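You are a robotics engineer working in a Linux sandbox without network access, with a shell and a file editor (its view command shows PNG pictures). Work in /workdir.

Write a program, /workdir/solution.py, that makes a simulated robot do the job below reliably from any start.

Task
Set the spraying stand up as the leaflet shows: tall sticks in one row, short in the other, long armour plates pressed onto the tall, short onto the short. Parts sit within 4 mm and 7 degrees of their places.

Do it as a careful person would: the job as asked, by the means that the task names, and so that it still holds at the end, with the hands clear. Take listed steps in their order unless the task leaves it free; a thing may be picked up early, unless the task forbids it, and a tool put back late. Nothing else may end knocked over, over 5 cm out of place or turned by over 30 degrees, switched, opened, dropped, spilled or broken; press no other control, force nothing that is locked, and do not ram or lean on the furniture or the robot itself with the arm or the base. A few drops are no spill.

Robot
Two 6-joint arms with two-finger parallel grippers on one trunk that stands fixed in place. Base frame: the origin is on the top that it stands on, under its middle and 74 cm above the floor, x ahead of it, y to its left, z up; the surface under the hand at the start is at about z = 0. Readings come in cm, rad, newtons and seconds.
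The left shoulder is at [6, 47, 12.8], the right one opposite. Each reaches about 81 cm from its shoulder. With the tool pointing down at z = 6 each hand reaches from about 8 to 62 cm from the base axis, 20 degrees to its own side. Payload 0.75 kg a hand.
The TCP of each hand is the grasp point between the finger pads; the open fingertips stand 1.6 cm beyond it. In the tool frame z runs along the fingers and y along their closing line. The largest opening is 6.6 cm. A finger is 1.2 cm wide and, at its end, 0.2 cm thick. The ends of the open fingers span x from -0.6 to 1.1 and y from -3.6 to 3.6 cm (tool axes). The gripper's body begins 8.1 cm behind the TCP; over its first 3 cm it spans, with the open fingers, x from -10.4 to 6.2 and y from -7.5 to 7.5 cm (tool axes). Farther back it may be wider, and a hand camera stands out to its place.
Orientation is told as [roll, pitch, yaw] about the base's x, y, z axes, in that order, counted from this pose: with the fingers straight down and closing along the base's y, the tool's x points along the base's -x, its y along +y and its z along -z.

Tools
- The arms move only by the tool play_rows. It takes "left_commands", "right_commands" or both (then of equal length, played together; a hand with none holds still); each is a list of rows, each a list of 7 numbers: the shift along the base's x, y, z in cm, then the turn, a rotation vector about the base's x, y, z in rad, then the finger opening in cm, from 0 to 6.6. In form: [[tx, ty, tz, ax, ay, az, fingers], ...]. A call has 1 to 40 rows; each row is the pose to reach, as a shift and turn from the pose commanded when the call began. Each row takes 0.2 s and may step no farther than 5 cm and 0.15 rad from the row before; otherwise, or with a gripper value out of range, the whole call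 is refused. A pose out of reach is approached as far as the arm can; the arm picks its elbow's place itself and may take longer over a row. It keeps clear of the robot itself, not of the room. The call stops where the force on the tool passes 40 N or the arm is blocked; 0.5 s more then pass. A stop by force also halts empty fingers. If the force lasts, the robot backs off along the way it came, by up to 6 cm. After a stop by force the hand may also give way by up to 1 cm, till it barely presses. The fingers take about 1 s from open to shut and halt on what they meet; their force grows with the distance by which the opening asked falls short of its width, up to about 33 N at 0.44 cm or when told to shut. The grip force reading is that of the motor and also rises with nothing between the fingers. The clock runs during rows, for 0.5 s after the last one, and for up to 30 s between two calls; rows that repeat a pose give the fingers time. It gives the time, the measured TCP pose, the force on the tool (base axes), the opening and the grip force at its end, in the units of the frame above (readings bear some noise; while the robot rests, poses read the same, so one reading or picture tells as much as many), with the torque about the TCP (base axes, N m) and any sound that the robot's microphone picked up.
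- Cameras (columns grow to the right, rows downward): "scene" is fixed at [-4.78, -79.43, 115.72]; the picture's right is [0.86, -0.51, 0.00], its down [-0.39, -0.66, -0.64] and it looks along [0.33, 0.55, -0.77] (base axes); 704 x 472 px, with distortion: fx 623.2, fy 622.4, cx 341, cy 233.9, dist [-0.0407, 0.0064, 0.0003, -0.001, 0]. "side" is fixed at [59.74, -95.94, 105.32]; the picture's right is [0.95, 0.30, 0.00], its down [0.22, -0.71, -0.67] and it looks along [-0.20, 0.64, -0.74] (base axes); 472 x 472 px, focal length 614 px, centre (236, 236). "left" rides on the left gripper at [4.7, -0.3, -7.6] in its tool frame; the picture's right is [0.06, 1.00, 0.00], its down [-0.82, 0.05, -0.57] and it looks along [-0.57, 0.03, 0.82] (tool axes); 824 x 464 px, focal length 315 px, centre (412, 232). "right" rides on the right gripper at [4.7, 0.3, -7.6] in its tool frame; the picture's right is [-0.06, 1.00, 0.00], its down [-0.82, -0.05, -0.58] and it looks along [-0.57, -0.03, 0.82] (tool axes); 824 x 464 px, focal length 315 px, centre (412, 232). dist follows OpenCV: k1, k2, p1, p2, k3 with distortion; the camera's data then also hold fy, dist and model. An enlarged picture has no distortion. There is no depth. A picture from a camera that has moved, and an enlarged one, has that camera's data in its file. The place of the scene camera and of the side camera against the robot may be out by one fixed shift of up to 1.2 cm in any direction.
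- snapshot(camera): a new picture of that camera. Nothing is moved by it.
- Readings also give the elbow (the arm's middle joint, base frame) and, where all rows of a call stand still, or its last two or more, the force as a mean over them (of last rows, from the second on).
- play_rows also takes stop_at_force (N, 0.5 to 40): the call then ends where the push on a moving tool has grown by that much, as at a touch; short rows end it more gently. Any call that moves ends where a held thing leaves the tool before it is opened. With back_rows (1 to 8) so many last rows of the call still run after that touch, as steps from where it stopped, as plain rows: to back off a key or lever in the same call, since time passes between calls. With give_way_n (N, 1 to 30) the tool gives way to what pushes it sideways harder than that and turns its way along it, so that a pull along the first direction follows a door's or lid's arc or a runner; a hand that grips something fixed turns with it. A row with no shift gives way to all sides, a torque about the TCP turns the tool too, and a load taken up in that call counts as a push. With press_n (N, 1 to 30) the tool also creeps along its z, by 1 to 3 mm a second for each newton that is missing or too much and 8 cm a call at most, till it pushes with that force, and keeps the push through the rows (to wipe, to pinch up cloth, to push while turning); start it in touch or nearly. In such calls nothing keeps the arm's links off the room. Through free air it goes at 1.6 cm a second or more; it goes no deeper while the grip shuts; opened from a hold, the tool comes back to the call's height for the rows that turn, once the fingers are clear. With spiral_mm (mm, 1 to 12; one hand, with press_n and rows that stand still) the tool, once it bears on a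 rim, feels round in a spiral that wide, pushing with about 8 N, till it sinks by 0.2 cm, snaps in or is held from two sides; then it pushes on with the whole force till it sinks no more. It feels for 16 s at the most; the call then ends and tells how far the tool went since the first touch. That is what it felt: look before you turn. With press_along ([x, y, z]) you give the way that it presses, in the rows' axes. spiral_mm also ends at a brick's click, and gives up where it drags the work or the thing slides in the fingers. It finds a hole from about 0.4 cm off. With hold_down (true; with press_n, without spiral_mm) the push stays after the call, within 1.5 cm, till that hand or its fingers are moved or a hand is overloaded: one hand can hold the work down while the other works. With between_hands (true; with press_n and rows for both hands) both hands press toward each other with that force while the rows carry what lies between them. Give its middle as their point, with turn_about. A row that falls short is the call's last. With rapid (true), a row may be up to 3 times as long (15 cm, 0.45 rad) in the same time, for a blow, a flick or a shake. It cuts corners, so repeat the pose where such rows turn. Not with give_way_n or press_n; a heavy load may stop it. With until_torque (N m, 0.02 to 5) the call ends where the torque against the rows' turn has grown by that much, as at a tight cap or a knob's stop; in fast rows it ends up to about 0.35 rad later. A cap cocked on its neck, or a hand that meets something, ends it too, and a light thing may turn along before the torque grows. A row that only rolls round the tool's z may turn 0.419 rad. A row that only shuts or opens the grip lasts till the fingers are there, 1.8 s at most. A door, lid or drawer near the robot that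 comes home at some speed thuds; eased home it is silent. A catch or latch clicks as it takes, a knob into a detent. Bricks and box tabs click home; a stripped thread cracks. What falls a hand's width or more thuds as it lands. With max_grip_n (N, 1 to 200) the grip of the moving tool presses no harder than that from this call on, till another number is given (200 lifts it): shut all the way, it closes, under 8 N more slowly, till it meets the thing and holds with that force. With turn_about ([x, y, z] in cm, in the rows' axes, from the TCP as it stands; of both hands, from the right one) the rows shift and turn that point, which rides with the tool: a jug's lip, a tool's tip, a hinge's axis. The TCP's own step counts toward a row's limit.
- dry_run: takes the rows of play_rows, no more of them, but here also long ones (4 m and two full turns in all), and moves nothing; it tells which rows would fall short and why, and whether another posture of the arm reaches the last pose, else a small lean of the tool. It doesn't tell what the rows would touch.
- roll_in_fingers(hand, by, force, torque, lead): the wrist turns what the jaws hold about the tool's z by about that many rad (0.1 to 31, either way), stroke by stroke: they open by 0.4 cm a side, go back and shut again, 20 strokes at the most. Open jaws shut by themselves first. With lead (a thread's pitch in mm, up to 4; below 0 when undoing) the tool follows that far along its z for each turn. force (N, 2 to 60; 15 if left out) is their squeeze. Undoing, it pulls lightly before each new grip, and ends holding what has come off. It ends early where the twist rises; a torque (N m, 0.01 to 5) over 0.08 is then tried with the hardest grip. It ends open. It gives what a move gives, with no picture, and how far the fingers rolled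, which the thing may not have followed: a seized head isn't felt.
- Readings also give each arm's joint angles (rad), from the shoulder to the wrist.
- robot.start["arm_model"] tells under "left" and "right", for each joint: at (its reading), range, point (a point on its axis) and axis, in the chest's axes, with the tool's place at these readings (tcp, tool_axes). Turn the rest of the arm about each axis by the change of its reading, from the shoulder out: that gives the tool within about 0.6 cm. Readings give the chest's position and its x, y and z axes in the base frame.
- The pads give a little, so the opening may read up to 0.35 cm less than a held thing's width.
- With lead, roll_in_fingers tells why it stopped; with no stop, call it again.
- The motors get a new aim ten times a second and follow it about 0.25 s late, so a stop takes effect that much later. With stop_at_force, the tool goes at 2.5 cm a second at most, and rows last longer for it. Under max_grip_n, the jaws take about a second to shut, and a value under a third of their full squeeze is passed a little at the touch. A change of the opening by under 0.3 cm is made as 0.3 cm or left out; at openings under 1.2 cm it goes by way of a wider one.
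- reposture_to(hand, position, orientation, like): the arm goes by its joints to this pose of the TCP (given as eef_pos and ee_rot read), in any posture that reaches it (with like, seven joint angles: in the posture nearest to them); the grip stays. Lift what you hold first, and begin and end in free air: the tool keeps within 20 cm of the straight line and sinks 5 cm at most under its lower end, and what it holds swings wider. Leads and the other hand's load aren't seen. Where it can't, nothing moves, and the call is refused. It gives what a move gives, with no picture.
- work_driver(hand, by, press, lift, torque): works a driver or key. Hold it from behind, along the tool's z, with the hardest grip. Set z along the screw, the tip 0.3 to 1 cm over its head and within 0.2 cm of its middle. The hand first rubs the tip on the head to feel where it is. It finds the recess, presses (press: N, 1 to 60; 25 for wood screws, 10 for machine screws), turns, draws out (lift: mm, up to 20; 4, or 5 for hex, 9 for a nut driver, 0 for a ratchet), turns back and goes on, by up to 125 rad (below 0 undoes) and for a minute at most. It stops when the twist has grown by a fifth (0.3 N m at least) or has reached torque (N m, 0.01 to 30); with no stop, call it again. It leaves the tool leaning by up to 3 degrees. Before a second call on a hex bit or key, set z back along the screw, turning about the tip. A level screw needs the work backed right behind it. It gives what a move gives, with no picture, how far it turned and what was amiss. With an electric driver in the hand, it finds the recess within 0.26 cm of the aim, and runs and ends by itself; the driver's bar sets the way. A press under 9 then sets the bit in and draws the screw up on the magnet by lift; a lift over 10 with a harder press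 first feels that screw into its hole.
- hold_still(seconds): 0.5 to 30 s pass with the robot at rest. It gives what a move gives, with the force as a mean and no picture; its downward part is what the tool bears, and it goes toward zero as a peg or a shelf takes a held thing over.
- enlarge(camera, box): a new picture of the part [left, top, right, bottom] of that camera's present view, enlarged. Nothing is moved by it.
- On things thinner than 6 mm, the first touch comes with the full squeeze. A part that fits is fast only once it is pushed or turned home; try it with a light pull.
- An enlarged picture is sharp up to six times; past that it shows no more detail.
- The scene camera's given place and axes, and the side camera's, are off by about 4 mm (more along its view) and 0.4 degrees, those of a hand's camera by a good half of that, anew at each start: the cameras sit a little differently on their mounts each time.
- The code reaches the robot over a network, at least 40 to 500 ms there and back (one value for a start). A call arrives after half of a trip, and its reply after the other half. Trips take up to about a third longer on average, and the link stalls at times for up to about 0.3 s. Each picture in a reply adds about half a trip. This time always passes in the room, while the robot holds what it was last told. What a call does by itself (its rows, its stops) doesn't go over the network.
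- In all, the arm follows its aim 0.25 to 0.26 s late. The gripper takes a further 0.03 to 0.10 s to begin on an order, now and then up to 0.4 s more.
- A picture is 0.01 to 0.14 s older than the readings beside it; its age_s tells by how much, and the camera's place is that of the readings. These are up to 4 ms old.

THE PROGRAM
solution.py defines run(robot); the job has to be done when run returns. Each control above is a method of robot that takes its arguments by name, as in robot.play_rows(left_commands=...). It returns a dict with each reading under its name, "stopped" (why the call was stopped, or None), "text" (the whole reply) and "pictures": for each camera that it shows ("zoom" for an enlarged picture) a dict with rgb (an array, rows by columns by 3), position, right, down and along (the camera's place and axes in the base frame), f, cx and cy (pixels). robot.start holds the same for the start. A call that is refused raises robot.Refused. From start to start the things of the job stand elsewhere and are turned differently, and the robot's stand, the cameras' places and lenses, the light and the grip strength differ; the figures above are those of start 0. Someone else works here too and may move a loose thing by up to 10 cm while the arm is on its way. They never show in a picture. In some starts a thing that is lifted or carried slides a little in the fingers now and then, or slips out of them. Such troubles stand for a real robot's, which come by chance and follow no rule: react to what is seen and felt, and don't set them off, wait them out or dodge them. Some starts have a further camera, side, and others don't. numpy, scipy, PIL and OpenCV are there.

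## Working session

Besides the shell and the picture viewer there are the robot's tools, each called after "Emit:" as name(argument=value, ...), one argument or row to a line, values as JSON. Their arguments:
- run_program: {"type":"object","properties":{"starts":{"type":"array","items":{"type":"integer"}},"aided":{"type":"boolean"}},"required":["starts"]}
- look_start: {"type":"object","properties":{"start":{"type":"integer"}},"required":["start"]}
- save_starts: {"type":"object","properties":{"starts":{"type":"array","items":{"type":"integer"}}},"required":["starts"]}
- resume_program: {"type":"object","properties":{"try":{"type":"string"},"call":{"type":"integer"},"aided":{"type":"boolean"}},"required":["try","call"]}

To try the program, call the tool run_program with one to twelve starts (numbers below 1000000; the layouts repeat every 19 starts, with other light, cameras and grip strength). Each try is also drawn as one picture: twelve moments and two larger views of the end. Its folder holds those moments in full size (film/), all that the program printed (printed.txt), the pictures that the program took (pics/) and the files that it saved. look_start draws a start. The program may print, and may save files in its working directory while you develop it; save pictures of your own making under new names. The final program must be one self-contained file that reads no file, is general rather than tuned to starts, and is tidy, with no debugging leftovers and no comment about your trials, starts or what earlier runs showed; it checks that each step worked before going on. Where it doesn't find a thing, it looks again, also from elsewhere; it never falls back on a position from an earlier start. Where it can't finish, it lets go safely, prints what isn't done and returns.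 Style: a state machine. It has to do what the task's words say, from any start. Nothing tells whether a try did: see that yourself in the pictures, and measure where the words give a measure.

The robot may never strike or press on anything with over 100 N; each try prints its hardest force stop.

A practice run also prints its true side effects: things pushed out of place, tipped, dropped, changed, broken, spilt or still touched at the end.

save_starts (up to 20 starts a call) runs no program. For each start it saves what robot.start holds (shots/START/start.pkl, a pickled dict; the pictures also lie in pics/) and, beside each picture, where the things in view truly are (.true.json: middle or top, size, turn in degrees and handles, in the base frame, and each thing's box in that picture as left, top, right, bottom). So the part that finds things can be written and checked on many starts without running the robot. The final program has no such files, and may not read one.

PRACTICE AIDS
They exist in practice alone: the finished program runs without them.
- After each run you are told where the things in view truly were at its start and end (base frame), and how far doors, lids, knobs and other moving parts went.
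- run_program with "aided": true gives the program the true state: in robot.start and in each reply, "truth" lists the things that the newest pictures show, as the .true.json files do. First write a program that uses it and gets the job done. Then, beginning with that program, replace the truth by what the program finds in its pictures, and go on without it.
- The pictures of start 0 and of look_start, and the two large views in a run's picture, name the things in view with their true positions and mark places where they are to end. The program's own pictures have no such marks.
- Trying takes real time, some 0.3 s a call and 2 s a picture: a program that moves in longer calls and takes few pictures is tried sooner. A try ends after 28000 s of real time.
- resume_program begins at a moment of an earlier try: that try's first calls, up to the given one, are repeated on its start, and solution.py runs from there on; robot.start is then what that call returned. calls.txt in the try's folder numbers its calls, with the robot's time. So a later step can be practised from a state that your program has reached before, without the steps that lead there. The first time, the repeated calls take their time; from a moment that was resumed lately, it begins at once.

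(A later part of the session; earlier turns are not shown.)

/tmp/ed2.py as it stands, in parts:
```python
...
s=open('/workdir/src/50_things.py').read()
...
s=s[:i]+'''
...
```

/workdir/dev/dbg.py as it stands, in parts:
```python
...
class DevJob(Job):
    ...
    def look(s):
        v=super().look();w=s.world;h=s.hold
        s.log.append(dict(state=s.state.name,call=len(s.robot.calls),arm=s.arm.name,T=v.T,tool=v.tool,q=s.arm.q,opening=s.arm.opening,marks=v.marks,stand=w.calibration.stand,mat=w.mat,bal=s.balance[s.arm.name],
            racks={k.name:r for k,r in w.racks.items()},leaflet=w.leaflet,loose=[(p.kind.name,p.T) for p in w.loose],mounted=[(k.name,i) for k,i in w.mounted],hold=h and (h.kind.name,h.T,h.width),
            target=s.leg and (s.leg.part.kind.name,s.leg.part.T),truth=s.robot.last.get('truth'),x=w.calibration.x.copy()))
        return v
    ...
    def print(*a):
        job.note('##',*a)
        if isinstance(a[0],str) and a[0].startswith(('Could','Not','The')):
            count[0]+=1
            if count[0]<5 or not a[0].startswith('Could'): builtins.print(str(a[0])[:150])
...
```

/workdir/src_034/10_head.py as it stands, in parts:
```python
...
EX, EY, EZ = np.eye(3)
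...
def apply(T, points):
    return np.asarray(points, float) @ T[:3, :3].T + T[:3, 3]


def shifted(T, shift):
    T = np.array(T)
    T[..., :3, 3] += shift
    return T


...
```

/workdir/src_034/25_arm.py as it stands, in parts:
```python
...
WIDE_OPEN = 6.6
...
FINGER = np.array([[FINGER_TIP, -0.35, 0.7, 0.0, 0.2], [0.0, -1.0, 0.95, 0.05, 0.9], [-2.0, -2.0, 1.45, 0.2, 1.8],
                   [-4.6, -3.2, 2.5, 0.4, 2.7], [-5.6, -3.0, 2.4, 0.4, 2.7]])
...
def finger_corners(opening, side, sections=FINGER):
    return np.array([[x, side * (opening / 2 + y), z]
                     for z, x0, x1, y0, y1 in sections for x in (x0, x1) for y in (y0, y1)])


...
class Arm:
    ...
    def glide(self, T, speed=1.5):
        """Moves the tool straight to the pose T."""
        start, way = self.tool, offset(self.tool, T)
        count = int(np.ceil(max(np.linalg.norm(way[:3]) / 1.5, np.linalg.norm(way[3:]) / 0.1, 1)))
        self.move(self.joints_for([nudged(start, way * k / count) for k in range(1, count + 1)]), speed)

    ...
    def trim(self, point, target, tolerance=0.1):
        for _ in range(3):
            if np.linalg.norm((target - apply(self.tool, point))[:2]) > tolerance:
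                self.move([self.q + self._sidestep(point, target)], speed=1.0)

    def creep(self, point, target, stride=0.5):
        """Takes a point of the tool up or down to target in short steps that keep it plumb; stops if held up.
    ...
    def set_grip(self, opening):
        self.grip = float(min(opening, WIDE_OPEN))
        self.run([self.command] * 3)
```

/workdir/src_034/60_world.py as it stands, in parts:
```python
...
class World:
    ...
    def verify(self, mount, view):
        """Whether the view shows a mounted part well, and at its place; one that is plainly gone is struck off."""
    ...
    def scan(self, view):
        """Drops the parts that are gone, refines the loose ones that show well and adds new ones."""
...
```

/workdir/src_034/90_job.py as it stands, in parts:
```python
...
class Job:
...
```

```bash
cd /workdir && sed -n '/^class Stick/,/^class Plate/p' src/50_things.py | head -70; tail -32 src/50_things.py; cat dev/t5.py; cat dev/stop.py
```

```text
class Stick:
    """A painting stick along its z: peg, coloured body, collar, pointed pin."""
    RADIUS, PEG, COLLAR, PIN = 0.6, 1.6, 0.3, 1.0
    SYMMETRIES = np.array([flat_pose(0, 0, turn * DEG) for turn in range(0, 360, 15)])
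    RESTS, SETTLING = [rot(EY * 90 * DEG)], [0]
    STRAY = 0.0

    def __init__(self, name, length, colour):
        self.name, self.colour = name, colour
        self.half = np.array([self.RADIUS, self.RADIUS, length / 2])
        self.low, self.high = self.PEG - length / 2, length / 2 - self.PIN - self.COLLAR
        self.seat = -self.low
        self.hull = np.vstack([circle(z * EZ, self.RADIUS, 8)[0] for z in (self.low, self.high)])
        self.balls = np.array([[0, 0, z, self.RADIUS] for z in np.linspace(0.5 - length / 2, length / 2 - 0.5, 9)])
        width, body = 2 * self.RADIUS, self.high - self.low
        high = [(grasp((self.high - drop) * EZ, 0, lean, 0.95), width,
                 0.1 * drop + ramp((body - drop) * np.sin(lean * DEG), 3.6, 5.0) + 0.3 * (lean < 10), True)
                for lean in (5, 15, 24, 32, 39, 46, 53) for drop in (1.3, 2.4)]
        by_tips = [(grasp((self.high - 2.4) * EZ, 0, lean, 0.15), width, 1.5, lean < 70)
                   for lean in (-45, -38, 52, 60, 67, 90)]
        anywhere = [(grasp(z * EZ, 0, lean, 0.15), width, 3.0, False)
                    for z in np.linspace(self.low + 0.35, self.high - 0.3, 6) for lean in range(40, 141, 10)]
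        self.grasps = Grasps(high + by_tips + anywhere)

    @staticmethod
    def end_on(T, eye):
        """Whether too little of the body shows from there."""
        return abs(unit(eye - T[:3, 3]) @ T[:3, 2]) > np.cos(20 * DEG)

    def depth(self, T):
        """How far it reaches down from its middle."""
        return max(abs(T[2, 2]) * self.half[2], 0.7 * abs(T[2, 2]) * self.half[2] + self.RADIUS)

    @staticmethod
    def _along(axis):
        side = unit(np.cross(EZ, axis))
        return np.c_[np.cross(side, axis), side, axis]

    def levelled(self, R):
        return self._along(unit(R[:, 2] * [1, 1, 0]))

    @staticmethod
    def oddness(T):
        return 0.0

    def core(self, T):
        return apply(T, segment(self.low * EZ, self.high * EZ, 0.5)[0])

    def outline(self, eye):
        """Points on the coloured body's outline as seen from eye, their tangents and outward directions."""
        heading = np.arctan2(eye[1], eye[0])
        grazing = np.arccos(self.RADIUS / max(np.hypot(eye[0], eye[1]), self.RADIUS))
        pieces = []
        for angle in (heading - grazing, heading + grazing):
            outward = rot(EZ * angle) @ EX
            points, tangents = segment(self.low * EZ, self.high * EZ, 0.3)
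            pieces.append((points + self.RADIUS * outward, tangents, np.tile(outward, (len(points), 1))))
        for z, end in ((self.low, -1), (self.high, 1)):
            far_side = end < 0 and eye[2] < z
            outward = rot(np.outer(heading + np.pi * far_side + np.linspace(-1, 1, 7), EZ)) @ EX
            pieces.append((z * EZ + self.RADIUS * outward, np.cross(EZ, outward), np.tile(end * EZ, (7, 1))))
        return stacked(pieces)

    def presence(self, view, T):
        """How much of the body's length shows its colour, in the middle or beside a gleam."""
        across = np.outer((-0.42, 0, 0.42), unit(np.cross(T[:3, 2], T[:3, 3] - view.eye)))
        return view.colour_at(self.colour, self.core(T) + across[:, None]).max(0).mean()

    def shows_in(self, view, T):
        return self.presence(view, T) > 0.45
    """The pose of the rack in which these sticks stand, or None."""
    scale = 4
    low, high = mat[:2, 3] - MAT_HALF - 3, mat[:2, 3] + MAT_HALF + 3
    levels = RACK_TOP + np.linspace(0.6, kind.high - kind.low - 0.6, 4)
    votes = np.min([sum(top_view(view, kind.colour, z, low, high, scale) for view in views)
                    / (0.7 + sum(top_view(view, "free", z, low, high, scale) for view in views)) for z in levels], 0)
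    votes = cv2.GaussianBlur(votes, (0, 0), 1.5)
    peaks = np.argwhere((votes > 0.25) & (votes == cv2.dilate(votes, np.ones((21, 21))))) / scale + low
    best = (0.0, None)
    for a, b in itertools.combinations(peaks, 2):
        if abs(np.linalg.norm(b - a) - np.ptp(RACK_HOLES[:, 1])) < 1:
            rack = flat_pose(*(a + b) / 2, np.arctan2(a[0] - b[0], b[1] - a[1]), RACK_TOP - RACK_HALF[2])
            score = sample(votes, (apply(rack, RACK_HOLES)[:, :2] - low)[:, ::-1] * scale).mean()
            best = max(best, (score, rack), key=lambda entry: entry[0])
    return best[1] if best[0] > 0.3 else None


def find_leaflet(views, mat):
    """The pose of the middle of the leaflet's foot, or None."""
    scale = 3
    low, high = mat[:2, 3] + [MAT_HALF[0] - 3, -55], mat[:2, 3] + [MAT_HALF[0] + 25, 55]
    paper, wood, blue, free = (sum(top_view(view, name, 0.3, low, high, scale) for view in views)
                               for name in ("grey", "wood", "mat", "free"))

    def shape(x, y):
        beyond = np.maximum(-x, np.abs(y) - LEAFLET_WIDTH / 2)
        return np.clip(-beyond * scale, -1, 1) * (np.abs(beyond) < 2) * (x < 6)

    contrast = (paper - 3 * wood - 3 * blue).clip(-free, free) / (free + 0.3)
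    return match_shape(contrast, low, scale, (12, 28), np.arange(-15, 15.1, 0.5) * DEG, shape)


from lv import *
import re,glob,collections,os
rows=[]
for d in sorted(sum((glob.glob(f'/workdir/runs/{p}_start*') for p in sys.argv[1].split(',')),[])):
    if not os.path.exists(d+'/calls.pkl') or not os.path.exists(d+'/trace.txt'): continue
    C=pickle.load(open(d+'/calls.pkl','rb'));L=pickle.load(open(d+'/log.pkl','rb'));stn=int(d.split('start')[-1])
    if not L or not C[5][2].get('truth'): continue
    ev=[(m[1],m[2],int(m[3]),int(m[4]),int(m[5])) for m in re.finditer(r'(?m)^(\w+)>(\w+) call (\d+)-(\d+) look (\d+)',open(d+'/trace.txt').read())]
    if not any(e[0]=='INSERT' for e in ev): continue
    S0=L[min(len(L)-1,30)]['stand'];H=apply(S0,HOLES)
    D=[]
    for f,k,r in C[::10]:
        for t in r.get('truth') or []:
            if 'stick' in t['name'] and t['centre'][2] in(6.5,5.0) and t['tilt']==0:
                x=np.array(t['centre'])[:2]-H[:,:2];x=x[np.linalg.norm(x,axis=1).argmin()]
                if np.linalg.norm(x)<2.3: D.append(x)
    if not D: continue
    H=H+np.r_[np.median(D,0),0]
    def sticks(i):
        out={}
        for t in C[i][2].get('truth') or []:
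            if 'stick' in t['name'] and abs(t['centre'][2]-(6.5 if t['name'][0]=='t' else 5))<0.9:
                x=np.linalg.norm(np.array(t['centre'])[:2]-H[:,:2],axis=1)
                if x.min()<0.9: out[int(x.argmin())]=t
        return out
    pf=True;info={};line=[]
    for st,nx,a,b,lk in ev:
        if st=='GRIP': pf=True
        if st not in('INSERT','TRY_ON','PRESS','RELEASE','TAP'): continue
        e=L[lk-1];b=min(b,len(C))
        if e['hold']: h=int(np.linalg.norm(apply(e['stand'],HOLES)[:,:2]-(e['tool']@e['hold'][1])[:2,3],axis=1).argmin())
        elif st not in('TAP','RELEASE'): continue
        prev=sticks(a-1);first=prev;J=0;gone=0;JJ=collections.Counter()
        for i in range(a,b):
            cur=sticks(i)
            for k,t in prev.items():
                if k==h: continue
                if k in cur: JJ[k]=max(JJ[k],abs((cur[k]['yaw']-t['yaw']+180)%360-180));J=max(J,JJ[k])
                elif sum('stick' in x['name'] for x in C[i][2]['truth'] or [])==8: gone+=1;JJ[k]=999
            prev=cur
        jolt=J>3 or gone>0
        if jolt and len(sys.argv)>3:
            pl=[np.array(t['centre']) for t in C[a-1][2]['truth'] if 'plate' in t['name'] and t['centre'][2]>8]
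            print(d[-12:].replace('_start',' '),st[:3],h,' '.join(('p' if any(np.linalg.norm((p-H[k])[:2])<1 for p in pl) else 'T' if info.get(k,{}).get('touched') else 'f')+str(int(JJ[k])) for k in sorted(first) if k!=h))
        if st=='INSERT' and nx=='RELEASE' and h in prev:
            w,arm=world3(e,stn);k=KINDS[e['hold'][0]];HT=e['hold'][1];arm.read(C[b-1][2]) if C[b-1][0]=='play_rows' else None
            pinch=apply(HT,apply(inv(HT),Hold.PADS[:3,3])*EZ)
            info[h]=dict(rtilt=prev[h]['tilt'],rdz=round(prev[h]['centre'][2]-(6.5 if k.name[0]=='t' else 5),1),lat=(apply(arm.tool,pinch)-apply(e['stand'],HOLES[h]))[:2],rarm=e['arm'],R=arm.tool[:3,:3],ryaw=prev[h]['yaw'],rF=C[b-1][2].get(e['arm']+'_force'),touched=0,shaken=0,fyaw=min([t for t in C[a-1][2]['truth'] if 'stick' in t['name']] or [dict(yaw=np.nan,centre=0)],key=lambda t:np.linalg.norm((t['centre']-H[h])[:2]))['yaw'],rcall=b)
        if st in('TRY_ON','PRESS') and h in first and h in info and not(st=='PRESS' and any(x[0]=='TRY_ON' for x in ev)):
            rows.append(dict(info[h],run=d[-12:],h=h,pf=pf,jolt=jolt,gone=gone,J=J,yaw=first[h]['yaw'],tilt=first[h]['tilt'],c=np.array(first[h]['centre'])-H[h],a=a,arm=e['arm'],nb=len(first)-1,syaw=np.degrees(np.arctan2(e['stand'][1,0],e['stand'][0,0])),plate=[(lambda t:(np.array(t['centre'])-np.array(first[h]['centre']),t['tilt'],t['yaw']))(min([t for t in C[i][2]['truth'] if 'plate' in t['name']] or [dict(centre=[0,0,0],tilt=0,yaw=0)],key=lambda t:np.linalg.norm(t['centre']-H[h]-7*EZ))) for i in range(a-1,min(a+4,b))],ftz=first[h].get('foot_top_z')))
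            line.append(f"{'*' if jolt else ''}{'!'*gone}{'P' if pf else ''}{'' if info[h]['touched'] else 'S'}{h}")
            info[h]['touched']+=1;pf=False
        elif jolt: line.append(f"[{st} {h} J{J:.0f}{'!'*gone} @{a}]")
        if jolt:
            for k in info:
                if k!=h: info[k]['shaken']+=1
    if len(sys.argv)>2 and sys.argv[2] in d: print(d[-3:],' '.join(line))
pickle.dump(rows,open('/workdir/v/t5.pkl','wb'))
Job.MAX_TROUBLES=12
```

```bash
cd /workdir && cat > dev/tap.py <<'E'


State = enum.Enum("State", {**{s.name: s.value for s in State}, "TAP": "bed a stick in its hole"})


def _check(self):
    view = self.look()
    if self.place.mount:
        self.world.verify(self.place.mount, view)
    self.world.scan(view)
    mount = self.place.mount
    if mount in self.world.mounted and isinstance(mount[0], Stick) and not self.world.mounted[mount].home:
        return State.TAP
    return State.CHOOSE


def _tap(self):
    arm, mount = self.arm, self.place.mount
    part, seat = self.world.mounted[mount], self.world.seat(*mount)
    part.home = True
    tool, top = arm.tool, apply(seat, part.kind.half * EZ)
    tip = min(finger_corners(0, 1, FINGER[:1])[::2], key=lambda corner: apply(tool, corner)[2]) * [0.5, 1, 1]
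    arm.set_grip(0)
    arm.glide(shifted(tool, top + 1.2 * EZ - apply(tool, tip)), speed=1.0)
    arm.trim(tip, top)
    arm.creep(tip, top + 0.3 * EZ)
    arm.trim(tip, top)
    arm.creep(tip, top - 1.2 * EZ)
    print("tap", apply(arm.tool, tip) - top, self.robot.last[arm.name + "_force"])
    arm.glide(shifted(arm.tool, 3 * EZ), speed=1.0)
    arm.set_grip(WIDE_OPEN)
    return State.CHECK


Job.check, Job.tap = _check, _tap
Job.MAX_TOUCH_UPS = {State.THUMB: 3, State.TURN: 12}
Job.STOP = lambda s: False
E
cat dev/build.sh; grep -n "class Part" -A18 src/50_things.py; dev/build.sh dev/tap.py dev/dbg.py dev/stop.py && python -c "import solution"
```

```text
#!/bin/bash
cd /workdir; cat src/*.py > dev/lib.py; cat src/*.py "$@" > solution.py; python3 -m py_compile solution.py
293:class Part:
294-    kind: object
295-    T: np.ndarray
296-    sights: list = field(default_factory=list)
297-    failures: float = 0
298-    home: bool = False
299-
300-    @property
301-    def centre(self):
302-        return self.T[:3, 3]
303-
304-    @property
305-    def upright(self):
306-        return self.T[2, 2] > np.cos(45 * DEG)
307-
308-    @property
309-    def best_scale(self):
310-        """Pixels for each cm in the closest sight of it."""
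311-        return max((sight.scale_at(self.centre) for sight in self.sights), default=0.0)
```

Emit:
run_program(
  starts=[112,113,114,115,116,117,118,119,120,121,122,123],
  aided=true,
)

```text
start 112: the program ran to its end; ended at 1121 s after 706 calls; force stops 1, the hardest at 46 N; side effects: none; picture: runs/035_start112/film.png
truly, at the start (base frame, cm): tall painting stick middle [44.0, 9.0, 6.1], turned -90.0 degrees; tall painting stick middle [44.0, 14.0, 6.1], turned -90.0 degrees; tall painting stick middle [44.0, 19.0, 6.1], turned -90.0 degrees; tall painting stick middle [44.0, 24.0, 6.1], turned -90.0 degrees; short painting stick middle [44.0, -29.0, 4.6], turned -90.0 degrees; short painting stick middle [44.0, -34.0, 4.6], turned -90.0 degrees; short painting stick middle [44.0, -39.0, 4.6], turned -90.0 degrees; short painting stick middle [44.0, -44.0, 4.6], turned -90.0 degrees; long bent armour plate middle [35.1, 10.7, 1.5], turned 46.0 degrees; long bent armour plate middle [39.8, 20.8, 1.5], turned 168.0 degrees; long bent armour plate middle [24.7, -1.9, 1.5], turned -89.0 degrees; long bent armour plate middle [30.0, -12.5, 1.5], turned 22.0 degrees; short bent armour plate middle [47.7, -26.6, 1.5], turned 128.0 degrees; short bent armour plate middle [35.3, -47.0, 1.5], turned 169.0 degrees; short bent armour plate middle [19.5, -16.3, 1.1], turned -171.0 degrees; short bent armour plate middle [23.6, -40.6, 1.5], turned 172.0 degrees
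truly, at the end (base frame, cm): tall painting stick middle [44.3, -18.1, 6.5], turned -141.0 degrees; tall painting stick middle [44.2, -12.7, 6.5], turned -163.0 degrees; tall painting stick middle [44.1, -7.3, 6.5], turned -163.0 degrees; tall painting stick middle [44.1, -1.9, 6.5], turned -114.0 degrees; short painting stick middle [38.9, -18.2, 5.0], turned -91.0 degrees; short painting stick middle [38.8, -12.8, 5.0], turned -114.0 degrees; short painting stick middle [38.8, -7.3, 5.0], turned -108.0 degrees; short painting stick middle [38.7, -2.0, 5.0], turned -73.0 degrees; long bent armour plate middle [44.1, -1.9, 11.2], turned 90.0 degrees; long bent armour plate middle [44.2, -12.7, 11.2], turned 91.0 degrees; long bent armour plate middle [44.3, -18.1, 11.2], turned -90.0 degrees; long bent armour plate middle [44.1, -7.3, 11.2], turned 90.0 degrees; short bent armour plate middle [38.8, -7.3, 8.2], turned 91.0 degrees; short bent armour plate middle [38.7, -2.0, 8.2], turned -89.0 degrees; short bent armour plate middle [38.8, -12.8, 8.2], turned 92.0 degrees; short bent armour plate middle [38.9, -18.2, 8.2], turned 91.0 degrees
Could not close the fingers on the part: the right arm was stopped: stopped in row 1 (right hand): the force on the tool passed its limit at 46 N (the
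Could not press a plate onto its stick: the short plate does not go onto its pin
The stand is set up.
real 2374 cpu 145 troubles 2

start 113: the program ran to its end; ended at 1108 s after 654 calls; force stops 0; side effects: none; picture: runs/035_start113/film.png
truly, at the start (base frame, cm): tall painting stick middle [44.0, 19.0, 6.1], turned -90.0 degrees; tall painting stick middle [44.0, 24.0, 6.1], turned -90.0 degrees; tall painting stick middle [44.0, 29.0, 6.1], turned -90.0 degrees; tall painting stick middle [44.0, 34.0, 6.1], turned -90.0 degrees; short painting stick middle [44.0, -19.0, 4.6], turned -90.0 degrees; short painting stick middle [44.0, -24.0, 4.6], turned -90.0 degrees; short painting stick middle [44.0, -29.0, 4.6], turned -90.0 degrees; short painting stick middle [44.0, -34.0, 4.6], turned -90.0 degrees; long bent armour plate middle [31.5, 20.9, 1.5], turned -11.0 degrees; long bent armour plate middle [40.1, 25.7, 1.5], turned -93.0 degrees; long bent armour plate middle [14.6, -4.9, 0.7], turned 108.0 degrees; long bent armour plate middle [13.3, 5.8, 0.7], turned 149.0 degrees; short bent armour plate middle [38.7, 15.9, 1.5], turned 17.0 degrees; short bent armour plate middle [32.9, -30.7, 1.5], turned 11.0 degrees; short bent armour plate middle [25.5, -0.5, 1.5], turned 59.0 degrees; short bent armour plate middle [19.9, -27.7, 1.3], turned 147.0 degrees
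truly, at the end (base frame, cm): tall painting stick middle [44.2, -8.1, 6.5], turned -170.0 degrees; tall painting stick middle [44.2, 2.7, 6.5], turned -69.0 degrees; tall painting stick middle [44.2, 8.1, 6.5], turned -105.0 degrees; tall painting stick middle [44.2, -2.7, 6.5], turned -125.0 degrees; short painting stick middle [38.8, 8.1, 5.0], turned -22.0 degrees; short painting stick middle [38.8, -8.1, 5.0], turned -100.0 degrees; short painting stick middle [38.8, -2.7, 5.0], turned -119.0 degrees; short painting stick middle [38.8, 2.7, 5.0], turned -120.0 degrees; long bent armour plate middle [44.2, 2.7, 11.2], turned 90.0 degrees; long bent armour plate middle [44.2, 8.1, 11.2], turned -89.0 degrees; long bent armour plate middle [44.2, -8.1, 11.2], turned 90.0 degrees; long bent armour plate middle [44.2, -2.7, 11.2], turned 90.0 degrees; short bent armour plate middle [38.8, 8.1, 8.2], turned -89.0 degrees; short bent armour plate middle [38.8, 2.7, 8.2], turned 89.0 degrees; short bent armour plate middle [38.8, -2.7, 8.2], turned 89.0 degrees; short bent armour plate middle [38.8, -8.1, 8.2], turned 90.0 degrees
Could not put a stick into its hole: the tall stick misses its hole
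The stand is set up.
real 2228 cpu 139 troubles 1

start 114: the program ran to its end; ended at 1301 s after 744 calls; force stops 0; side effects: none; picture: runs/035_start114/film.png
truly, at the start (base frame, cm): tall painting stick middle [44.0, 9.0, 6.1], turned -90.0 degrees; tall painting stick middle [44.0, 14.0, 6.1], turned -90.0 degrees; tall painting stick middle [44.0, 19.0, 6.1], turned -90.0 degrees; tall painting stick middle [44.0, 24.0, 6.1], turned -90.0 degrees; short painting stick middle [44.0, -29.0, 4.6], turned -90.0 degrees; short painting stick middle [44.0, -34.0, 4.6], turned -90.0 degrees; short painting stick middle [44.0, -39.0, 4.6], turned -90.0 degrees; short painting stick middle [44.0, -44.0, 4.6], turned -90.0 degrees; long bent armour plate middle [35.1, 4.6, 1.5], turned -14.0 degrees; long bent armour plate middle [48.5, 31.5, 1.0], turned -19.0 degrees; long bent armour plate middle [15.6, -7.0, 0.7], turned -141.0 degrees; long bent armour plate middle [25.6, 23.4, 1.5], turned 119.0 degrees; short bent armour plate middle [38.7, -24.5, 1.5], turned 83.0 degrees; short bent armour plate middle [46.2, -48.2, 1.5], turned 133.0 degrees; short bent armour plate middle [23.2, -6.7, 1.5], turned 99.0 degrees; short bent armour plate middle [27.6, -32.7, 1.5], turned 81.0 degrees
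truly, at the end (base frame, cm): tall painting stick middle [44.2, -18.1, 6.5], turned -150.0 degrees; tall painting stick middle [44.2, -12.7, 6.5], turned -172.0 degrees; tall painting stick middle [44.2, -1.9, 6.5], turned -101.0 degrees; tall painting stick middle [44.2, -7.2, 6.5], turned -81.0 degrees; short painting stick middle [38.8, -18.1, 5.0], turned -92.0 degrees; short painting stick middle [38.8, -12.7, 5.0], turned -78.0 degrees; short painting stick middle [38.8, -7.2, 5.0], turned 34.0 degrees; short painting stick middle [38.8, -1.9, 5.0], turned -72.0 degrees; long bent armour plate middle [44.2, -7.2, 11.2], turned 91.0 degrees; long bent armour plate middle [44.2, -12.7, 11.2], turned -90.0 degrees; long bent armour plate middle [44.2, -1.9, 11.2], turned 91.0 degrees; long bent armour plate middle [44.2, -18.1, 11.2], turned 89.0 degrees; short bent armour plate middle [38.8, -7.2, 8.2], turned 91.0 degrees; short bent armour plate middle [38.8, -12.7, 8.2], turned -90.0 degrees; short bent armour plate middle [38.8, -1.9, 8.2], turned 90.0 degrees; short bent armour plate middle [38.8, -18.1, 8.2], turned 90.0 degrees
The stand is set up.
real 2558 cpu 186 troubles 0

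start 115: the program ran to its end; ended at 1469 s after 839 calls; force stops 0; side effects: none; picture: runs/035_start115/film.png
truly, at the start (base frame, cm): tall painting stick middle [44.0, 14.0, 6.1], turned -90.0 degrees; tall painting stick middle [44.0, 19.0, 6.1], turned -90.0 degrees; tall painting stick middle [44.0, 24.0, 6.1], turned -90.0 degrees; tall painting stick middle [44.0, 29.0, 6.1], turned -90.0 degrees; short painting stick middle [44.0, -24.0, 4.6], turned -90.0 degrees; short painting stick middle [44.0, -29.0, 4.6], turned -90.0 degrees; short painting stick middle [44.0, -34.0, 4.6], turned -90.0 degrees; short painting stick middle [44.0, -39.0, 4.6], turned -90.0 degrees; long bent armour plate middle [39.4, 10.6, 1.5], turned -24.0 degrees; long bent armour plate middle [36.6, 22.6, 1.5], turned -140.0 degrees; long bent armour plate middle [19.0, -15.4, 1.1], turned -20.0 degrees; long bent armour plate middle [29.9, 9.1, 1.5], turned 1.0 degrees; short bent armour plate middle [40.9, -22.0, 1.5], turned 89.0 degrees; short bent armour plate middle [30.9, -42.6, 1.5], turned -150.0 degrees; short bent armour plate middle [23.4, -22.9, 1.5], turned -75.0 degrees; short bent armour plate middle [23.0, -36.0, 1.5], turned 29.0 degrees
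truly, at the end (base frame, cm): tall painting stick middle [44.2, -13.2, 6.5], turned -113.0 degrees; tall painting stick middle [44.2, -2.4, 6.5], turned -134.0 degrees; tall painting stick middle [44.3, 3.0, 6.5], turned 7.0 degrees; tall painting stick middle [44.2, -7.8, 6.5], turned 159.0 degrees; short painting stick middle [38.8, -2.4, 5.0], turned -112.0 degrees; short painting stick middle [38.9, 3.1, 5.0], turned -64.0 degrees; short painting stick middle [38.8, -13.2, 5.0], turned -82.0 degrees; short painting stick middle [38.8, -7.7, 5.0], turned -121.0 degrees; long bent armour plate middle [44.2, -13.2, 11.2], turned -91.0 degrees; long bent armour plate middle [44.2, -7.8, 11.2], turned -91.0 degrees; long bent armour plate middle [44.2, -2.4, 11.2], turned -90.0 degrees; long bent armour plate middle [44.3, 3.0, 11.2], turned 89.0 degrees; short bent armour plate middle [38.8, -13.2, 8.2], turned 90.0 degrees; short bent armour plate middle [38.9, 3.1, 8.2], turned -90.0 degrees; short bent armour plate middle [38.8, -2.4, 8.2], turned -91.0 degrees; short bent armour plate middle [38.8, -7.7, 8.2], turned 90.0 degrees
Could not decide which part goes where next: no tall stick is in sight and in reach
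Could not line the part up just above its place: the short stick does not come over its place
The stand is set up.
real 2926 cpu 232 troubles 7

start 116: the program ran to its end; ended at 1692 s after 829 calls; force stops 0; side effects: none; picture: runs/035_start116/film.png
truly, at the start (base frame, cm): tall painting stick middle [44.0, 14.0, 6.1], turned -90.0 degrees; tall painting stick middle [44.0, 19.0, 6.1], turned -90.0 degrees; tall painting stick middle [44.0, 24.0, 6.1], turned -90.0 degrees; tall painting stick middle [44.0, 29.0, 6.1], turned -90.0 degrees; short painting stick middle [44.0, -24.0, 4.6], turned -90.0 degrees; short painting stick middle [44.0, -29.0, 4.6], turned -90.0 degrees; short painting stick middle [44.0, -34.0, 4.6], turned -90.0 degrees; short painting stick middle [44.0, -39.0, 4.6], turned -90.0 degrees; long bent armour plate middle [31.5, 5.7, 1.5], turned -90.0 degrees; long bent armour plate middle [42.5, 36.6, 1.0], turned 13.0 degrees; long bent armour plate middle [25.2, 26.9, 1.5], turned -85.0 degrees; long bent armour plate middle [21.2, 9.3, 1.5], turned 76.0 degrees; short bent armour plate middle [46.3, -19.3, 1.5], turned -40.0 degrees; short bent armour plate middle [52.0, -45.4, 0.7], turned 114.0 degrees; short bent armour plate middle [24.2, -7.6, 1.5], turned -27.0 degrees; short bent armour plate middle [17.2, -32.3, 0.7], turned -89.0 degrees
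truly, at the end (base frame, cm): tall painting stick middle [44.1, -13.0, 6.5], turned -152.0 degrees; tall painting stick middle [44.1, -7.6, 6.5], turned -149.0 degrees; tall painting stick middle [44.2, 3.2, 6.5], turned -104.0 degrees; short painting stick middle [38.8, 3.2, 5.0], turned -43.0 degrees; short painting stick middle [38.7, -12.9, 5.0], turned -107.0 degrees; short painting stick middle [38.7, -7.6, 5.0], turned -106.0 degrees; short painting stick middle [38.8, -2.1, 5.0], turned -112.0 degrees; long bent armour plate middle [44.1, -7.6, 11.2], turned -89.0 degrees; long bent armour plate middle [44.1, -13.0, 11.2], turned 89.0 degrees; long bent armour plate middle [44.2, 3.2, 11.2], turned 91.0 degrees; long bent armour plate middle [44.2, -2.2, 11.2], turned 91.0 degrees; short bent armour plate middle [38.7, -7.6, 8.2], turned -89.0 degrees; short bent armour plate middle [38.8, -2.1, 8.2], turned -88.0 degrees; short bent armour plate middle [38.8, 3.2, 8.2], turned -89.0 degrees; short bent armour plate middle [38.7, -12.9, 8.2], turned -90.0 degrees; duster middle [23.1, -71.2, 1.6], its own corners [[17.4, -77.6, 0.1], [13.3, -70.4, 0.3], [31.8, -69.3, 0.1], [29.7, -78.1, 0.1]], 27% lying open
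Could not decide which part goes where next: no long plate is in sight and in reach
Could not press a plate onto its stick: the short plate does not go onto its pin
The stand is set up.
real 3028 cpu 205 troubles 7

start 117: the program ran to its end; ended at 1128 s after 697 calls; force stops 0; side effects: none; picture: runs/035_start117/film.png
truly, at the start (base frame, cm): tall painting stick middle [44.0, 19.0, 6.1], turned -90.0 degrees; tall painting stick middle [44.0, 24.0, 6.1], turned -90.0 degrees; tall painting stick middle [44.0, 29.0, 6.1], turned -90.0 degrees; tall painting stick middle [44.0, 34.0, 6.1], turned -90.0 degrees; short painting stick middle [44.0, -19.0, 4.6], turned -90.0 degrees; short painting stick middle [44.0, -24.0, 4.6], turned -90.0 degrees; short painting stick middle [44.0, -29.0, 4.6], turned -90.0 degrees; short painting stick middle [44.0, -34.0, 4.6], turned -90.0 degrees; long bent armour plate middle [48.3, 16.0, 1.5], turned 71.0 degrees; long bent armour plate middle [31.6, 37.7, 1.5], turned 63.0 degrees; long bent armour plate middle [22.7, 22.3, 1.5], turned 138.0 degrees; long bent armour plate middle [27.0, 1.4, 1.5], turned 35.0 degrees; short bent armour plate middle [44.5, -14.9, 1.5], turned -143.0 degrees; short bent armour plate middle [51.5, -30.4, 1.0], turned -89.0 degrees; short bent armour plate middle [26.1, 8.8, 1.5], turned 76.0 degrees; short bent armour plate middle [24.0, -25.1, 1.5], turned -17.0 degrees
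truly, at the end (base frame, cm): tall painting stick middle [44.3, -8.0, 6.5], turned 180.0 degrees; tall painting stick middle [44.1, 8.1, 6.5], turned -59.0 degrees; tall painting stick middle [44.2, 2.7, 6.5], turned -86.0 degrees; tall painting stick middle [44.2, -2.7, 6.5], turned -138.0 degrees; short painting stick middle [38.8, 2.7, 5.0], turned -103.0 degrees; short painting stick middle [38.7, 8.0, 5.0], turned -51.0 degrees; short painting stick middle [39.0, -8.1, 5.0], turned -133.0 degrees; short painting stick middle [38.8, -2.7, 5.0], turned -121.0 degrees; long bent armour plate middle [44.1, 8.1, 11.2], turned 91.0 degrees; long bent armour plate middle [44.3, -8.0, 11.2], turned -90.0 degrees; long bent armour plate middle [44.2, 2.7, 11.2], turned -88.0 degrees; long bent armour plate middle [44.2, -2.7, 11.2], turned 88.0 degrees; short bent armour plate middle [38.8, -2.7, 8.2], turned -90.0 degrees; short bent armour plate middle [39.0, -8.1, 8.2], turned -91.0 degrees; short bent armour plate middle [38.8, 2.7, 8.2], turned 91.0 degrees; short bent armour plate middle [38.7, 8.0, 8.2], turned 91.0 degrees
Could not close the fingers on the part: the fingers do not get down to the tall stick
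The stand is set up.
real 2411 cpu 155 troubles 1

start 118: the program ran to its end; ended at 1480 s after 814 calls; force stops 0; side effects: none; picture: runs/035_start118/film.png
truly, at the start (base frame, cm): tall painting stick middle [44.0, 14.0, 6.1], turned -90.0 degrees; tall painting stick middle [44.0, 19.0, 6.1], turned -90.0 degrees; tall painting stick middle [44.0, 24.0, 6.1], turned -90.0 degrees; tall painting stick middle [44.0, 29.0, 6.1], turned -90.0 degrees; short painting stick middle [44.0, -24.0, 4.6], turned -90.0 degrees; short painting stick middle [44.0, -29.0, 4.6], turned -90.0 degrees; short painting stick middle [44.0, -34.0, 4.6], turned -90.0 degrees; short painting stick middle [44.0, -39.0, 4.6], turned -90.0 degrees; long bent armour plate middle [48.8, 10.3, 1.5], turned 17.0 degrees; long bent armour plate middle [48.5, 29.0, 1.5], turned -104.0 degrees; long bent armour plate middle [23.6, 12.1, 1.5], turned -68.0 degrees; long bent armour plate middle [25.0, 31.0, 1.5], turned -83.0 degrees; short bent armour plate middle [32.4, 0.0, 1.5], turned -25.0 degrees; short bent armour plate middle [48.1, -40.4, 1.5], turned -4.0 degrees; short bent armour plate middle [21.2, -11.2, 1.5], turned 87.0 degrees; short bent armour plate middle [20.7, -29.8, 1.5], turned -22.0 degrees
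truly, at the end (base frame, cm): tall painting stick middle [44.3, -13.1, 6.5], turned 159.0 degrees; tall painting stick middle [44.3, -7.7, 6.5], turned -177.0 degrees; tall painting stick middle [44.2, 3.1, 6.5], turned -113.0 degrees; tall painting stick middle [44.3, -2.3, 6.5], turned -110.0 degrees; short painting stick middle [38.8, 3.1, 5.0], turned -45.0 degrees; short painting stick middle [38.9, -13.1, 5.0], turned -52.0 degrees; short painting stick middle [38.8, -7.7, 5.0], turned -116.0 degrees; short painting stick middle [38.9, -2.3, 5.0], turned 157.0 degrees; long bent armour plate middle [44.2, 3.1, 11.2], turned -90.0 degrees; long bent armour plate middle [44.3, -2.3, 11.2], turned -87.0 degrees; long bent armour plate middle [44.3, -13.1, 11.2], turned -93.0 degrees; long bent armour plate middle [44.3, -7.7, 11.2], turned -89.0 degrees; short bent armour plate middle [38.8, 3.1, 8.2], turned -90.0 degrees; short bent armour plate middle [38.9, -2.3, 8.2], turned 90.0 degrees; short bent armour plate middle [38.9, -13.1, 8.2], turned 90.0 degrees; short bent armour plate middle [38.8, -7.7, 8.2], turned 89.0 degrees
Could not press a plate onto its stick: the long plate does not go onto its pin
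Could not press a plate onto its stick: the long plate does not go onto its pin
Could not hover over the part and measure it: the short plate does not show where it was
The stand is set up.
real 3146 cpu 191 troubles 3

start 119: the program ran to its end; ended at 1292 s after 706 calls; force stops 0; side effects: none; picture: runs/035_start119/film.png
truly, at the start (base frame, cm): tall painting stick middle [39.0, 19.0, 6.1], turned -90.0 degrees; tall painting stick middle [39.0, 24.0, 6.1], turned -90.0 degrees; tall painting stick middle [39.0, 29.0, 6.1], turned -90.0 degrees; tall painting stick middle [39.0, 34.0, 6.1], turned -90.0 degrees; short painting stick middle [39.0, -19.0, 4.6], turned -90.0 degrees; short painting stick middle [39.0, -24.0, 4.6], turned -90.0 degrees; short painting stick middle [39.0, -29.0, 4.6], turned -90.0 degrees; short painting stick middle [39.0, -34.0, 4.6], turned -90.0 degrees; long bent armour plate middle [47.0, 17.8, 0.9], turned 73.0 degrees; long bent armour plate middle [47.1, 38.3, 0.9], turned 110.0 degrees; long bent armour plate middle [21.8, 37.2, 1.5], turned 17.0 degrees; long bent armour plate middle [24.9, 0.0, 1.5], turned -59.0 degrees; short bent armour plate middle [26.9, -16.5, 1.5], turned -110.0 degrees; short bent armour plate middle [43.9, -39.0, 1.5], turned 174.0 degrees; short bent armour plate middle [18.0, 5.7, 1.5], turned -161.0 degrees; short bent armour plate middle [21.7, -29.6, 1.5], turned -146.0 degrees
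truly, at the end (base frame, cm): tall painting stick middle [39.3, -8.2, 6.5], turned -167.0 degrees; tall painting stick middle [39.1, 8.0, 6.5], turned -105.0 degrees; tall painting stick middle [39.2, -2.8, 6.5], turned -74.0 degrees; tall painting stick middle [39.2, 2.7, 6.5], turned -122.0 degrees; short painting stick middle [33.8, 8.0, 5.0], turned -147.0 degrees; short painting stick middle [33.8, 2.6, 5.0], turned -134.0 degrees; short painting stick middle [33.9, -8.1, 5.0], turned -114.0 degrees; short painting stick middle [33.8, -2.8, 5.0], turned -116.0 degrees; long bent armour plate middle [39.1, 8.0, 11.2], turned 90.0 degrees; long bent armour plate middle [39.2, 2.7, 11.2], turned -88.0 degrees; long bent armour plate middle [39.3, -8.2, 11.2], turned 93.0 degrees; long bent armour plate middle [39.2, -2.8, 11.2], turned -89.0 degrees; short bent armour plate middle [33.8, -2.8, 8.2], turned -92.0 degrees; short bent armour plate middle [33.9, -8.1, 8.2], turned -90.0 degrees; short bent armour plate middle [33.8, 2.6, 8.2], turned -87.0 degrees; short bent armour plate middle [33.8, 8.0, 8.2], turned 91.0 degrees
The stand is set up.
real 2741 cpu 211 troubles 0

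start 120: the program ran to its end; ended at 1360 s after 675 calls; force stops 0; side effects: none; picture: runs/035_start120/film.png
truly, at the start (base frame, cm): tall painting stick middle [39.0, 19.0, 6.1], turned -90.0 degrees; tall painting stick middle [39.0, 24.0, 6.1], turned -90.0 degrees; tall painting stick middle [39.0, 29.0, 6.1], turned -90.0 degrees; tall painting stick middle [39.0, 34.0, 6.1], turned -90.0 degrees; short painting stick middle [39.0, -19.0, 4.6], turned -90.0 degrees; short painting stick middle [39.0, -24.0, 4.6], turned -90.0 degrees; short painting stick middle [39.0, -29.0, 4.6], turned -90.0 degrees; short painting stick middle [39.0, -34.0, 4.6], turned -90.0 degrees; long bent armour plate middle [26.3, -9.1, 1.5], turned 150.0 degrees; long bent armour plate middle [26.6, 39.2, 1.5], turned -12.0 degrees; long bent armour plate middle [22.6, 7.8, 1.5], turned -118.0 degrees; long bent armour plate middle [16.7, 16.4, 1.5], turned -46.0 degrees; short bent armour plate middle [26.5, -1.2, 1.5], turned 69.0 degrees; short bent armour plate middle [26.3, -34.2, 1.5], turned 84.0 degrees; short bent armour plate middle [23.0, -20.1, 1.5], turned -138.0 degrees; short bent armour plate middle [14.2, -23.9, 0.7], turned 74.0 degrees
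truly, at the end (base frame, cm): tall painting stick middle [39.2, -8.1, 6.5], turned -163.0 degrees; tall painting stick middle [39.2, -2.7, 6.5], turned -58.0 degrees; tall painting stick middle [39.2, 2.7, 6.5], turned -107.0 degrees; tall painting stick middle [39.1, 8.1, 6.5], turned -107.0 degrees; short painting stick middle [33.8, 8.1, 5.0], turned -156.0 degrees; short painting stick middle [33.8, -8.1, 5.0], turned -116.0 degrees; short painting stick middle [33.7, -2.7, 5.0], turned -124.0 degrees; short painting stick middle [33.8, 2.7, 5.0], turned -123.0 degrees; long bent armour plate middle [39.2, -8.1, 11.2], turned 91.0 degrees; long bent armour plate middle [39.2, 2.7, 11.2], turned -91.0 degrees; long bent armour plate middle [39.2, -2.7, 11.2], turned -90.0 degrees; long bent armour plate middle [39.1, 8.1, 11.2], turned -89.0 degrees; short bent armour plate middle [33.8, 8.1, 8.2], turned 89.0 degrees; short bent armour plate middle [33.8, -8.1, 8.2], turned 90.0 degrees; short bent armour plate middle [33.8, 2.7, 8.2], turned -90.0 degrees; short bent armour plate middle [33.7, -2.7, 8.2], turned 89.0 degrees
The stand is set up.
real 2664 cpu 162 troubles 0

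start 121: the program ran to its end; ended at 1265 s after 715 calls; force stops 0; side effects: none; picture: runs/035_start121/film.png
truly, at the start (base frame, cm): tall painting stick middle [44.0, 19.0, 6.1], turned -90.0 degrees; tall painting stick middle [44.0, 24.0, 6.1], turned -90.0 degrees; tall painting stick middle [44.0, 29.0, 6.1], turned -90.0 degrees; tall painting stick middle [44.0, 34.0, 6.1], turned -90.0 degrees; short painting stick middle [44.0, -19.0, 4.6], turned -90.0 degrees; short painting stick middle [44.0, -24.0, 4.6], turned -90.0 degrees; short painting stick middle [44.0, -29.0, 4.6], turned -90.0 degrees; short painting stick middle [44.0, -34.0, 4.6], turned -90.0 degrees; long bent armour plate middle [38.9, 16.5, 1.5], turned 111.0 degrees; long bent armour plate middle [52.7, 27.8, 0.9], turned -116.0 degrees; long bent armour plate middle [28.1, -9.2, 1.5], turned -151.0 degrees; long bent armour plate middle [21.8, 16.7, 1.5], turned 123.0 degrees; short bent armour plate middle [31.7, -0.6, 1.5], turned -16.0 degrees; short bent armour plate middle [42.8, -40.7, 1.2], turned -117.0 degrees; short bent armour plate middle [24.9, -1.0, 1.5], turned -122.0 degrees; short bent armour plate middle [30.0, -23.4, 1.5], turned -44.0 degrees
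truly, at the end (base frame, cm): tall painting stick middle [44.1, -8.1, 6.5], turned -173.0 degrees; tall painting stick middle [44.1, 8.1, 6.5], turned -107.0 degrees; tall painting stick middle [44.1, 2.7, 6.5], turned -109.0 degrees; tall painting stick middle [44.1, -2.8, 6.5], turned -156.0 degrees; short painting stick middle [38.7, 2.7, 5.0], turned -110.0 degrees; short painting stick middle [38.7, 8.1, 5.0], turned -44.0 degrees; short painting stick middle [38.8, -8.1, 5.0], turned -104.0 degrees; short painting stick middle [38.8, -2.8, 5.0], turned -119.0 degrees; long bent armour plate middle [44.1, 8.1, 11.2], turned 91.0 degrees; long bent armour plate middle [44.1, 2.7, 11.2], turned -91.0 degrees; long bent armour plate middle [44.1, -2.8, 11.2], turned -90.0 degrees; long bent armour plate middle [44.1, -8.1, 11.2], turned 89.0 degrees; short bent armour plate middle [38.7, 2.7, 8.2], turned -90.0 degrees; short bent armour plate middle [38.8, -8.1, 8.2], turned 90.0 degrees; short bent armour plate middle [38.8, -2.8, 8.2], turned -90.0 degrees; short bent armour plate middle [38.7, 8.1, 8.2], turned 90.0 degrees
The stand is set up.
real 2465 cpu 175 troubles 0

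start 122: the program ran to its end; ended at 1230 s after 761 calls; force stops 2, the hardest at 41 N; side effects: none; picture: runs/035_start122/film.png
truly, at the start (base frame, cm): tall painting stick middle [44.0, 14.0, 6.1], turned -90.0 degrees; tall painting stick middle [44.0, 19.0, 6.1], turned -90.0 degrees; tall painting stick middle [44.0, 24.0, 6.1], turned -90.0 degrees; tall painting stick middle [44.0, 29.0, 6.1], turned -90.0 degrees; short painting stick middle [44.0, -24.0, 4.6], turned -90.0 degrees; short painting stick middle [44.0, -29.0, 4.6], turned -90.0 degrees; short painting stick middle [44.0, -34.0, 4.6], turned -90.0 degrees; short painting stick middle [44.0, -39.0, 4.6], turned -90.0 degrees; long bent armour plate middle [48.5, 16.5, 1.5], turned -170.0 degrees; long bent armour plate middle [40.4, 34.9, 1.5], turned -123.0 degrees; long bent armour plate middle [24.4, -2.3, 1.5], turned -36.0 degrees; long bent armour plate middle [26.7, 8.0, 1.5], turned 126.0 degrees; short bent armour plate middle [31.3, 1.0, 1.5], turned -11.0 degrees; short bent armour plate middle [37.1, -31.7, 1.5], turned -120.0 degrees; short bent armour plate middle [25.4, -12.4, 1.5], turned -105.0 degrees; short bent armour plate middle [29.3, -36.2, 1.5], turned -48.0 degrees
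truly, at the end (base frame, cm): tall painting stick middle [44.3, -13.1, 6.5], turned 162.0 degrees; tall painting stick middle [44.3, -7.7, 6.5], turned -143.0 degrees; tall painting stick middle [44.2, 3.1, 6.5], turned -108.0 degrees; tall painting stick middle [44.3, -2.3, 6.5], turned -108.0 degrees; short painting stick middle [38.8, -2.4, 5.0], turned -104.0 degrees; short painting stick middle [38.8, 3.1, 5.0], turned -56.0 degrees; short painting stick middle [38.9, -13.2, 5.0], turned -80.0 degrees; short painting stick middle [38.9, -7.7, 5.0], turned -113.0 degrees; long bent armour plate middle [44.3, -7.7, 11.2], turned 91.0 degrees; long bent armour plate middle [44.3, -13.1, 11.2], turned 90.0 degrees; long bent armour plate middle [44.2, 3.1, 11.2], turned -89.0 degrees; long bent armour plate middle [44.3, -2.3, 11.2], turned 90.0 degrees; short bent armour plate middle [38.8, 3.1, 8.2], turned -91.0 degrees; short bent armour plate middle [38.9, -7.7, 8.2], turned -89.0 degrees; short bent armour plate middle [38.8, -2.4, 8.2], turned -90.0 degrees; short bent armour plate middle [38.9, -13.2, 8.2], turned 90.0 degrees
Could not press a stiff plate home with the shut fingers: the left arm was stopped: stopped in row 3 (left hand): the force on the tool passed its lim
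Could not press a stiff plate home with the shut fingers: the left arm was stopped: stopped in row 3 (left hand): the force on the tool passed its lim
Not done: short plate 4
real 2629 cpu 154 troubles 2

start 123: the program ran to its end; ended at 1586 s after 803 calls; force stops 0; side effects: none; picture: runs/035_start123/film.png
truly, at the start (base frame, cm): tall painting stick middle [39.0, 19.0, 6.1], turned -90.0 degrees; tall painting stick middle [39.0, 24.0, 6.1], turned -90.0 degrees; tall painting stick middle [39.0, 29.0, 6.1], turned -90.0 degrees; tall painting stick middle [39.0, 34.0, 6.1], turned -90.0 degrees; short painting stick middle [39.0, -19.0, 4.6], turned -90.0 degrees; short painting stick middle [39.0, -24.0, 4.6], turned -90.0 degrees; short painting stick middle [39.0, -29.0, 4.6], turned -90.0 degrees; short painting stick middle [39.0, -34.0, 4.6], turned -90.0 degrees; long bent armour plate middle [35.1, 18.8, 1.5], turned -111.0 degrees; long bent armour plate middle [30.2, 31.9, 1.5], turned 99.0 degrees; long bent armour plate middle [23.8, -8.5, 1.5], turned -18.0 degrees; long bent armour plate middle [23.3, 4.7, 1.5], turned 25.0 degrees; short bent armour plate middle [47.0, -1.7, 0.9], turned -51.0 degrees; short bent armour plate middle [44.2, -41.5, 0.7], turned 7.0 degrees; short bent armour plate middle [21.5, -21.3, 1.5], turned -46.0 degrees; short bent armour plate middle [13.7, -30.7, 0.9], turned 88.0 degrees
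truly, at the end (base frame, cm): tall painting stick middle [39.2, -8.2, 6.5], turned -168.0 degrees; tall painting stick middle [39.2, -2.7, 6.5], turned -134.0 degrees; tall painting stick middle [39.2, 2.7, 6.5], turned -63.0 degrees; tall painting stick middle [39.2, 8.1, 6.5], turned -108.0 degrees; short painting stick middle [33.8, 8.1, 5.0], turned -143.0 degrees; short painting stick middle [33.8, 2.7, 5.0], turned -137.0 degrees; short painting stick middle [33.8, -8.1, 5.0], turned -105.0 degrees; short painting stick middle [33.8, -2.7, 5.0], turned -119.0 degrees; long bent armour plate middle [39.2, -8.2, 11.2], turned 90.0 degrees; long bent armour plate middle [39.2, 8.1, 11.2], turned -89.0 degrees; long bent armour plate middle [39.2, 2.7, 11.2], turned -89.0 degrees; long bent armour plate middle [39.2, -2.7, 11.2], turned 90.0 degrees; short bent armour plate middle [33.8, 2.7, 8.2], turned -90.0 degrees; short bent armour plate middle [33.8, -2.7, 8.2], turned 90.0 degrees; short bent armour plate middle [33.8, 8.1, 8.2], turned 91.0 degrees; short bent armour plate middle [33.8, -8.1, 8.2], turned 91.0 degrees
Could not hover over the part and measure it: the long plate does not show where it was
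Could not close the fingers on the part: the short plate is not where it was
The stand is set up.
real 2830 cpu 205 troubles 2
```

```bash
cd /workdir/dev && python t5.py 035 035 v 2>&1 | cut -c1-200; grep -h "## tap" ../runs/035_start11[2-5]/trace.txt | cut -c1-80
```

```text
112 PS3 PS2 PS0 PS1 PS7 PS5 PS4 PS6 6
113 PS1 PS2 PS0 PS3 PS5 PS7 PS6 PS4
035 114 TRY 4 p7 p1 p0 p1 f72 f97 p1
114 PS3 PS2 PS0 PS1 PS7 *PS4 PS5 PS6
035 115 TAP 3 f47 f999 f999
115 [TAP 3 J47!! @176] PS3 PS2 PS1 PS0 PS7 PS6 PS5 PS4
035 116 TRY 5 p1 p6 p1 p0 p6 p8 p20
116 PS3 PS2 PS1 PS0 PS6 PS7 PS4 *PS5 5
117 PS1 PS0 PS2 PS3 PS5 PS6 PS7 PS4
035 118 TRY 6 p0 p1 p0 p1 f51 f0 f0
118 PS0 PS1 PS2 2 PS3 P3 *PS6 PS7 PS4 PS5
119 PS1 PS0 PS2 PS3 PS6 PS7 PS5 PS4
035 120 TRY 0 p9 p25 f4
120 PS1 PS2 *PS0 PS3 PS7 PS6 PS4 PS5
035 121 TAP 1 f6
121 [TAP 1 J6 @117] PS1 PS0 PS3 PS2 PS5 PS6 PS7 PS4
122 PS2 PS3 PS1 PS0 PS6 PS7 PS5 PS4
123 PS2 PS1 PS3 PS0 PS7 PS5 PS4 PS6
## tap [ 0.21  0.16 -0.32] [-4.9, -2.8, 14.4]
## tap [-0.03  0.07 -0.2 ] [4.8, -9.6, 11.2]
## tap [ 0.05 -0.05  0.06] [8.3, -11.6, 7.7]
## tap [0.12 0.02 0.09] [-1.0, 2.9, 9.9]
## tap [0.23 0.26 0.02] [3.2, 5.4, 16.0]
## tap [ 0.09  0.23 -0.  ] [1.5, 0.5, 16.4]
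## tap [0.12 0.11 0.05] [2.3, 3.3, 16.0]
## tap [0.21 0.23 0.06] [0.4, 2.2, 18.4]
## tap [ 0.07  0.01 -0.27] [-1.3, 1.6, 7.6]
## tap [ 0.16 -0.14  0.04] [5.8, -8.9, 9.1]
## tap [ 0.16 -0.14 -0.05] [4.1, -5.4, 14.0]
## tap [ 0.15 -0.19  0.02] [4.0, -3.5, 15.3]
## tap [0.14 0.28 0.06] [2.5, 6.4, 11.7]
## tap [ 0.    0.02 -0.03] [5.7, 11.7, 10.9]
## tap [ 0.12  0.12 -0.01] [-0.9, 0.0, 14.4]
## tap [-0.16  0.36 -0.91] [0.0, 2.3, 11.0]
## tap [0.28 0.12 0.02] [0.8, 1.0, 10.8]
## tap [ 0.22 -0.12 -0.55] [1.5, -2.4, 5.2]
## tap [ 0.32  0.16 -1.32] [0.9, -1.9, 0.7]
## tap [ 0.06 -0.03 -0.07] [1.8, -2.0, 9.1]
## tap [ 0.16  0.23 -0.16] [-0.3, 0.5, 10.0]
## tap [ 0.27  0.11 -0.12] [3.3, 5.3, 13.2]
## tap [ 0.    0.03 -0.16] [-3.7, -3.4, 15.6]
## tap [ 0.31  0.22 -0.12] [1.5, 0.5, 12.3]
## tap [-0.28 -0.18 -1.36] [0.8, -1.8, 2.2]
## tap [ 0.14 -0.01 -0.25] [5.6, -5.7, 8.5]
## tap [ 0.01 -0.13  0.02] [2.3, -4.0, 10.9]
## tap [ 0.   -0.03 -0.07] [5.8, -7.1, 15.9]
## tap [-0.2   0.17 -1.1 ] [-1.8, 0.1, 6.9]
## tap [-0.16  0.11 -1.17] [0.0, 2.9, 3.8]
## tap [ 0.04  0.21 -0.09] [0.3, 2.2, 10.8]
## tap [ 0.11  0.15 -0.14] [-3.1, -2.6, 13.6]
## tap [ 0.2   0.21 -0.12] [0.3, 1.1, 16.3]
## tap [ 0.18  0.25 -0.11] [-0.5, -0.6, 15.1]
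```

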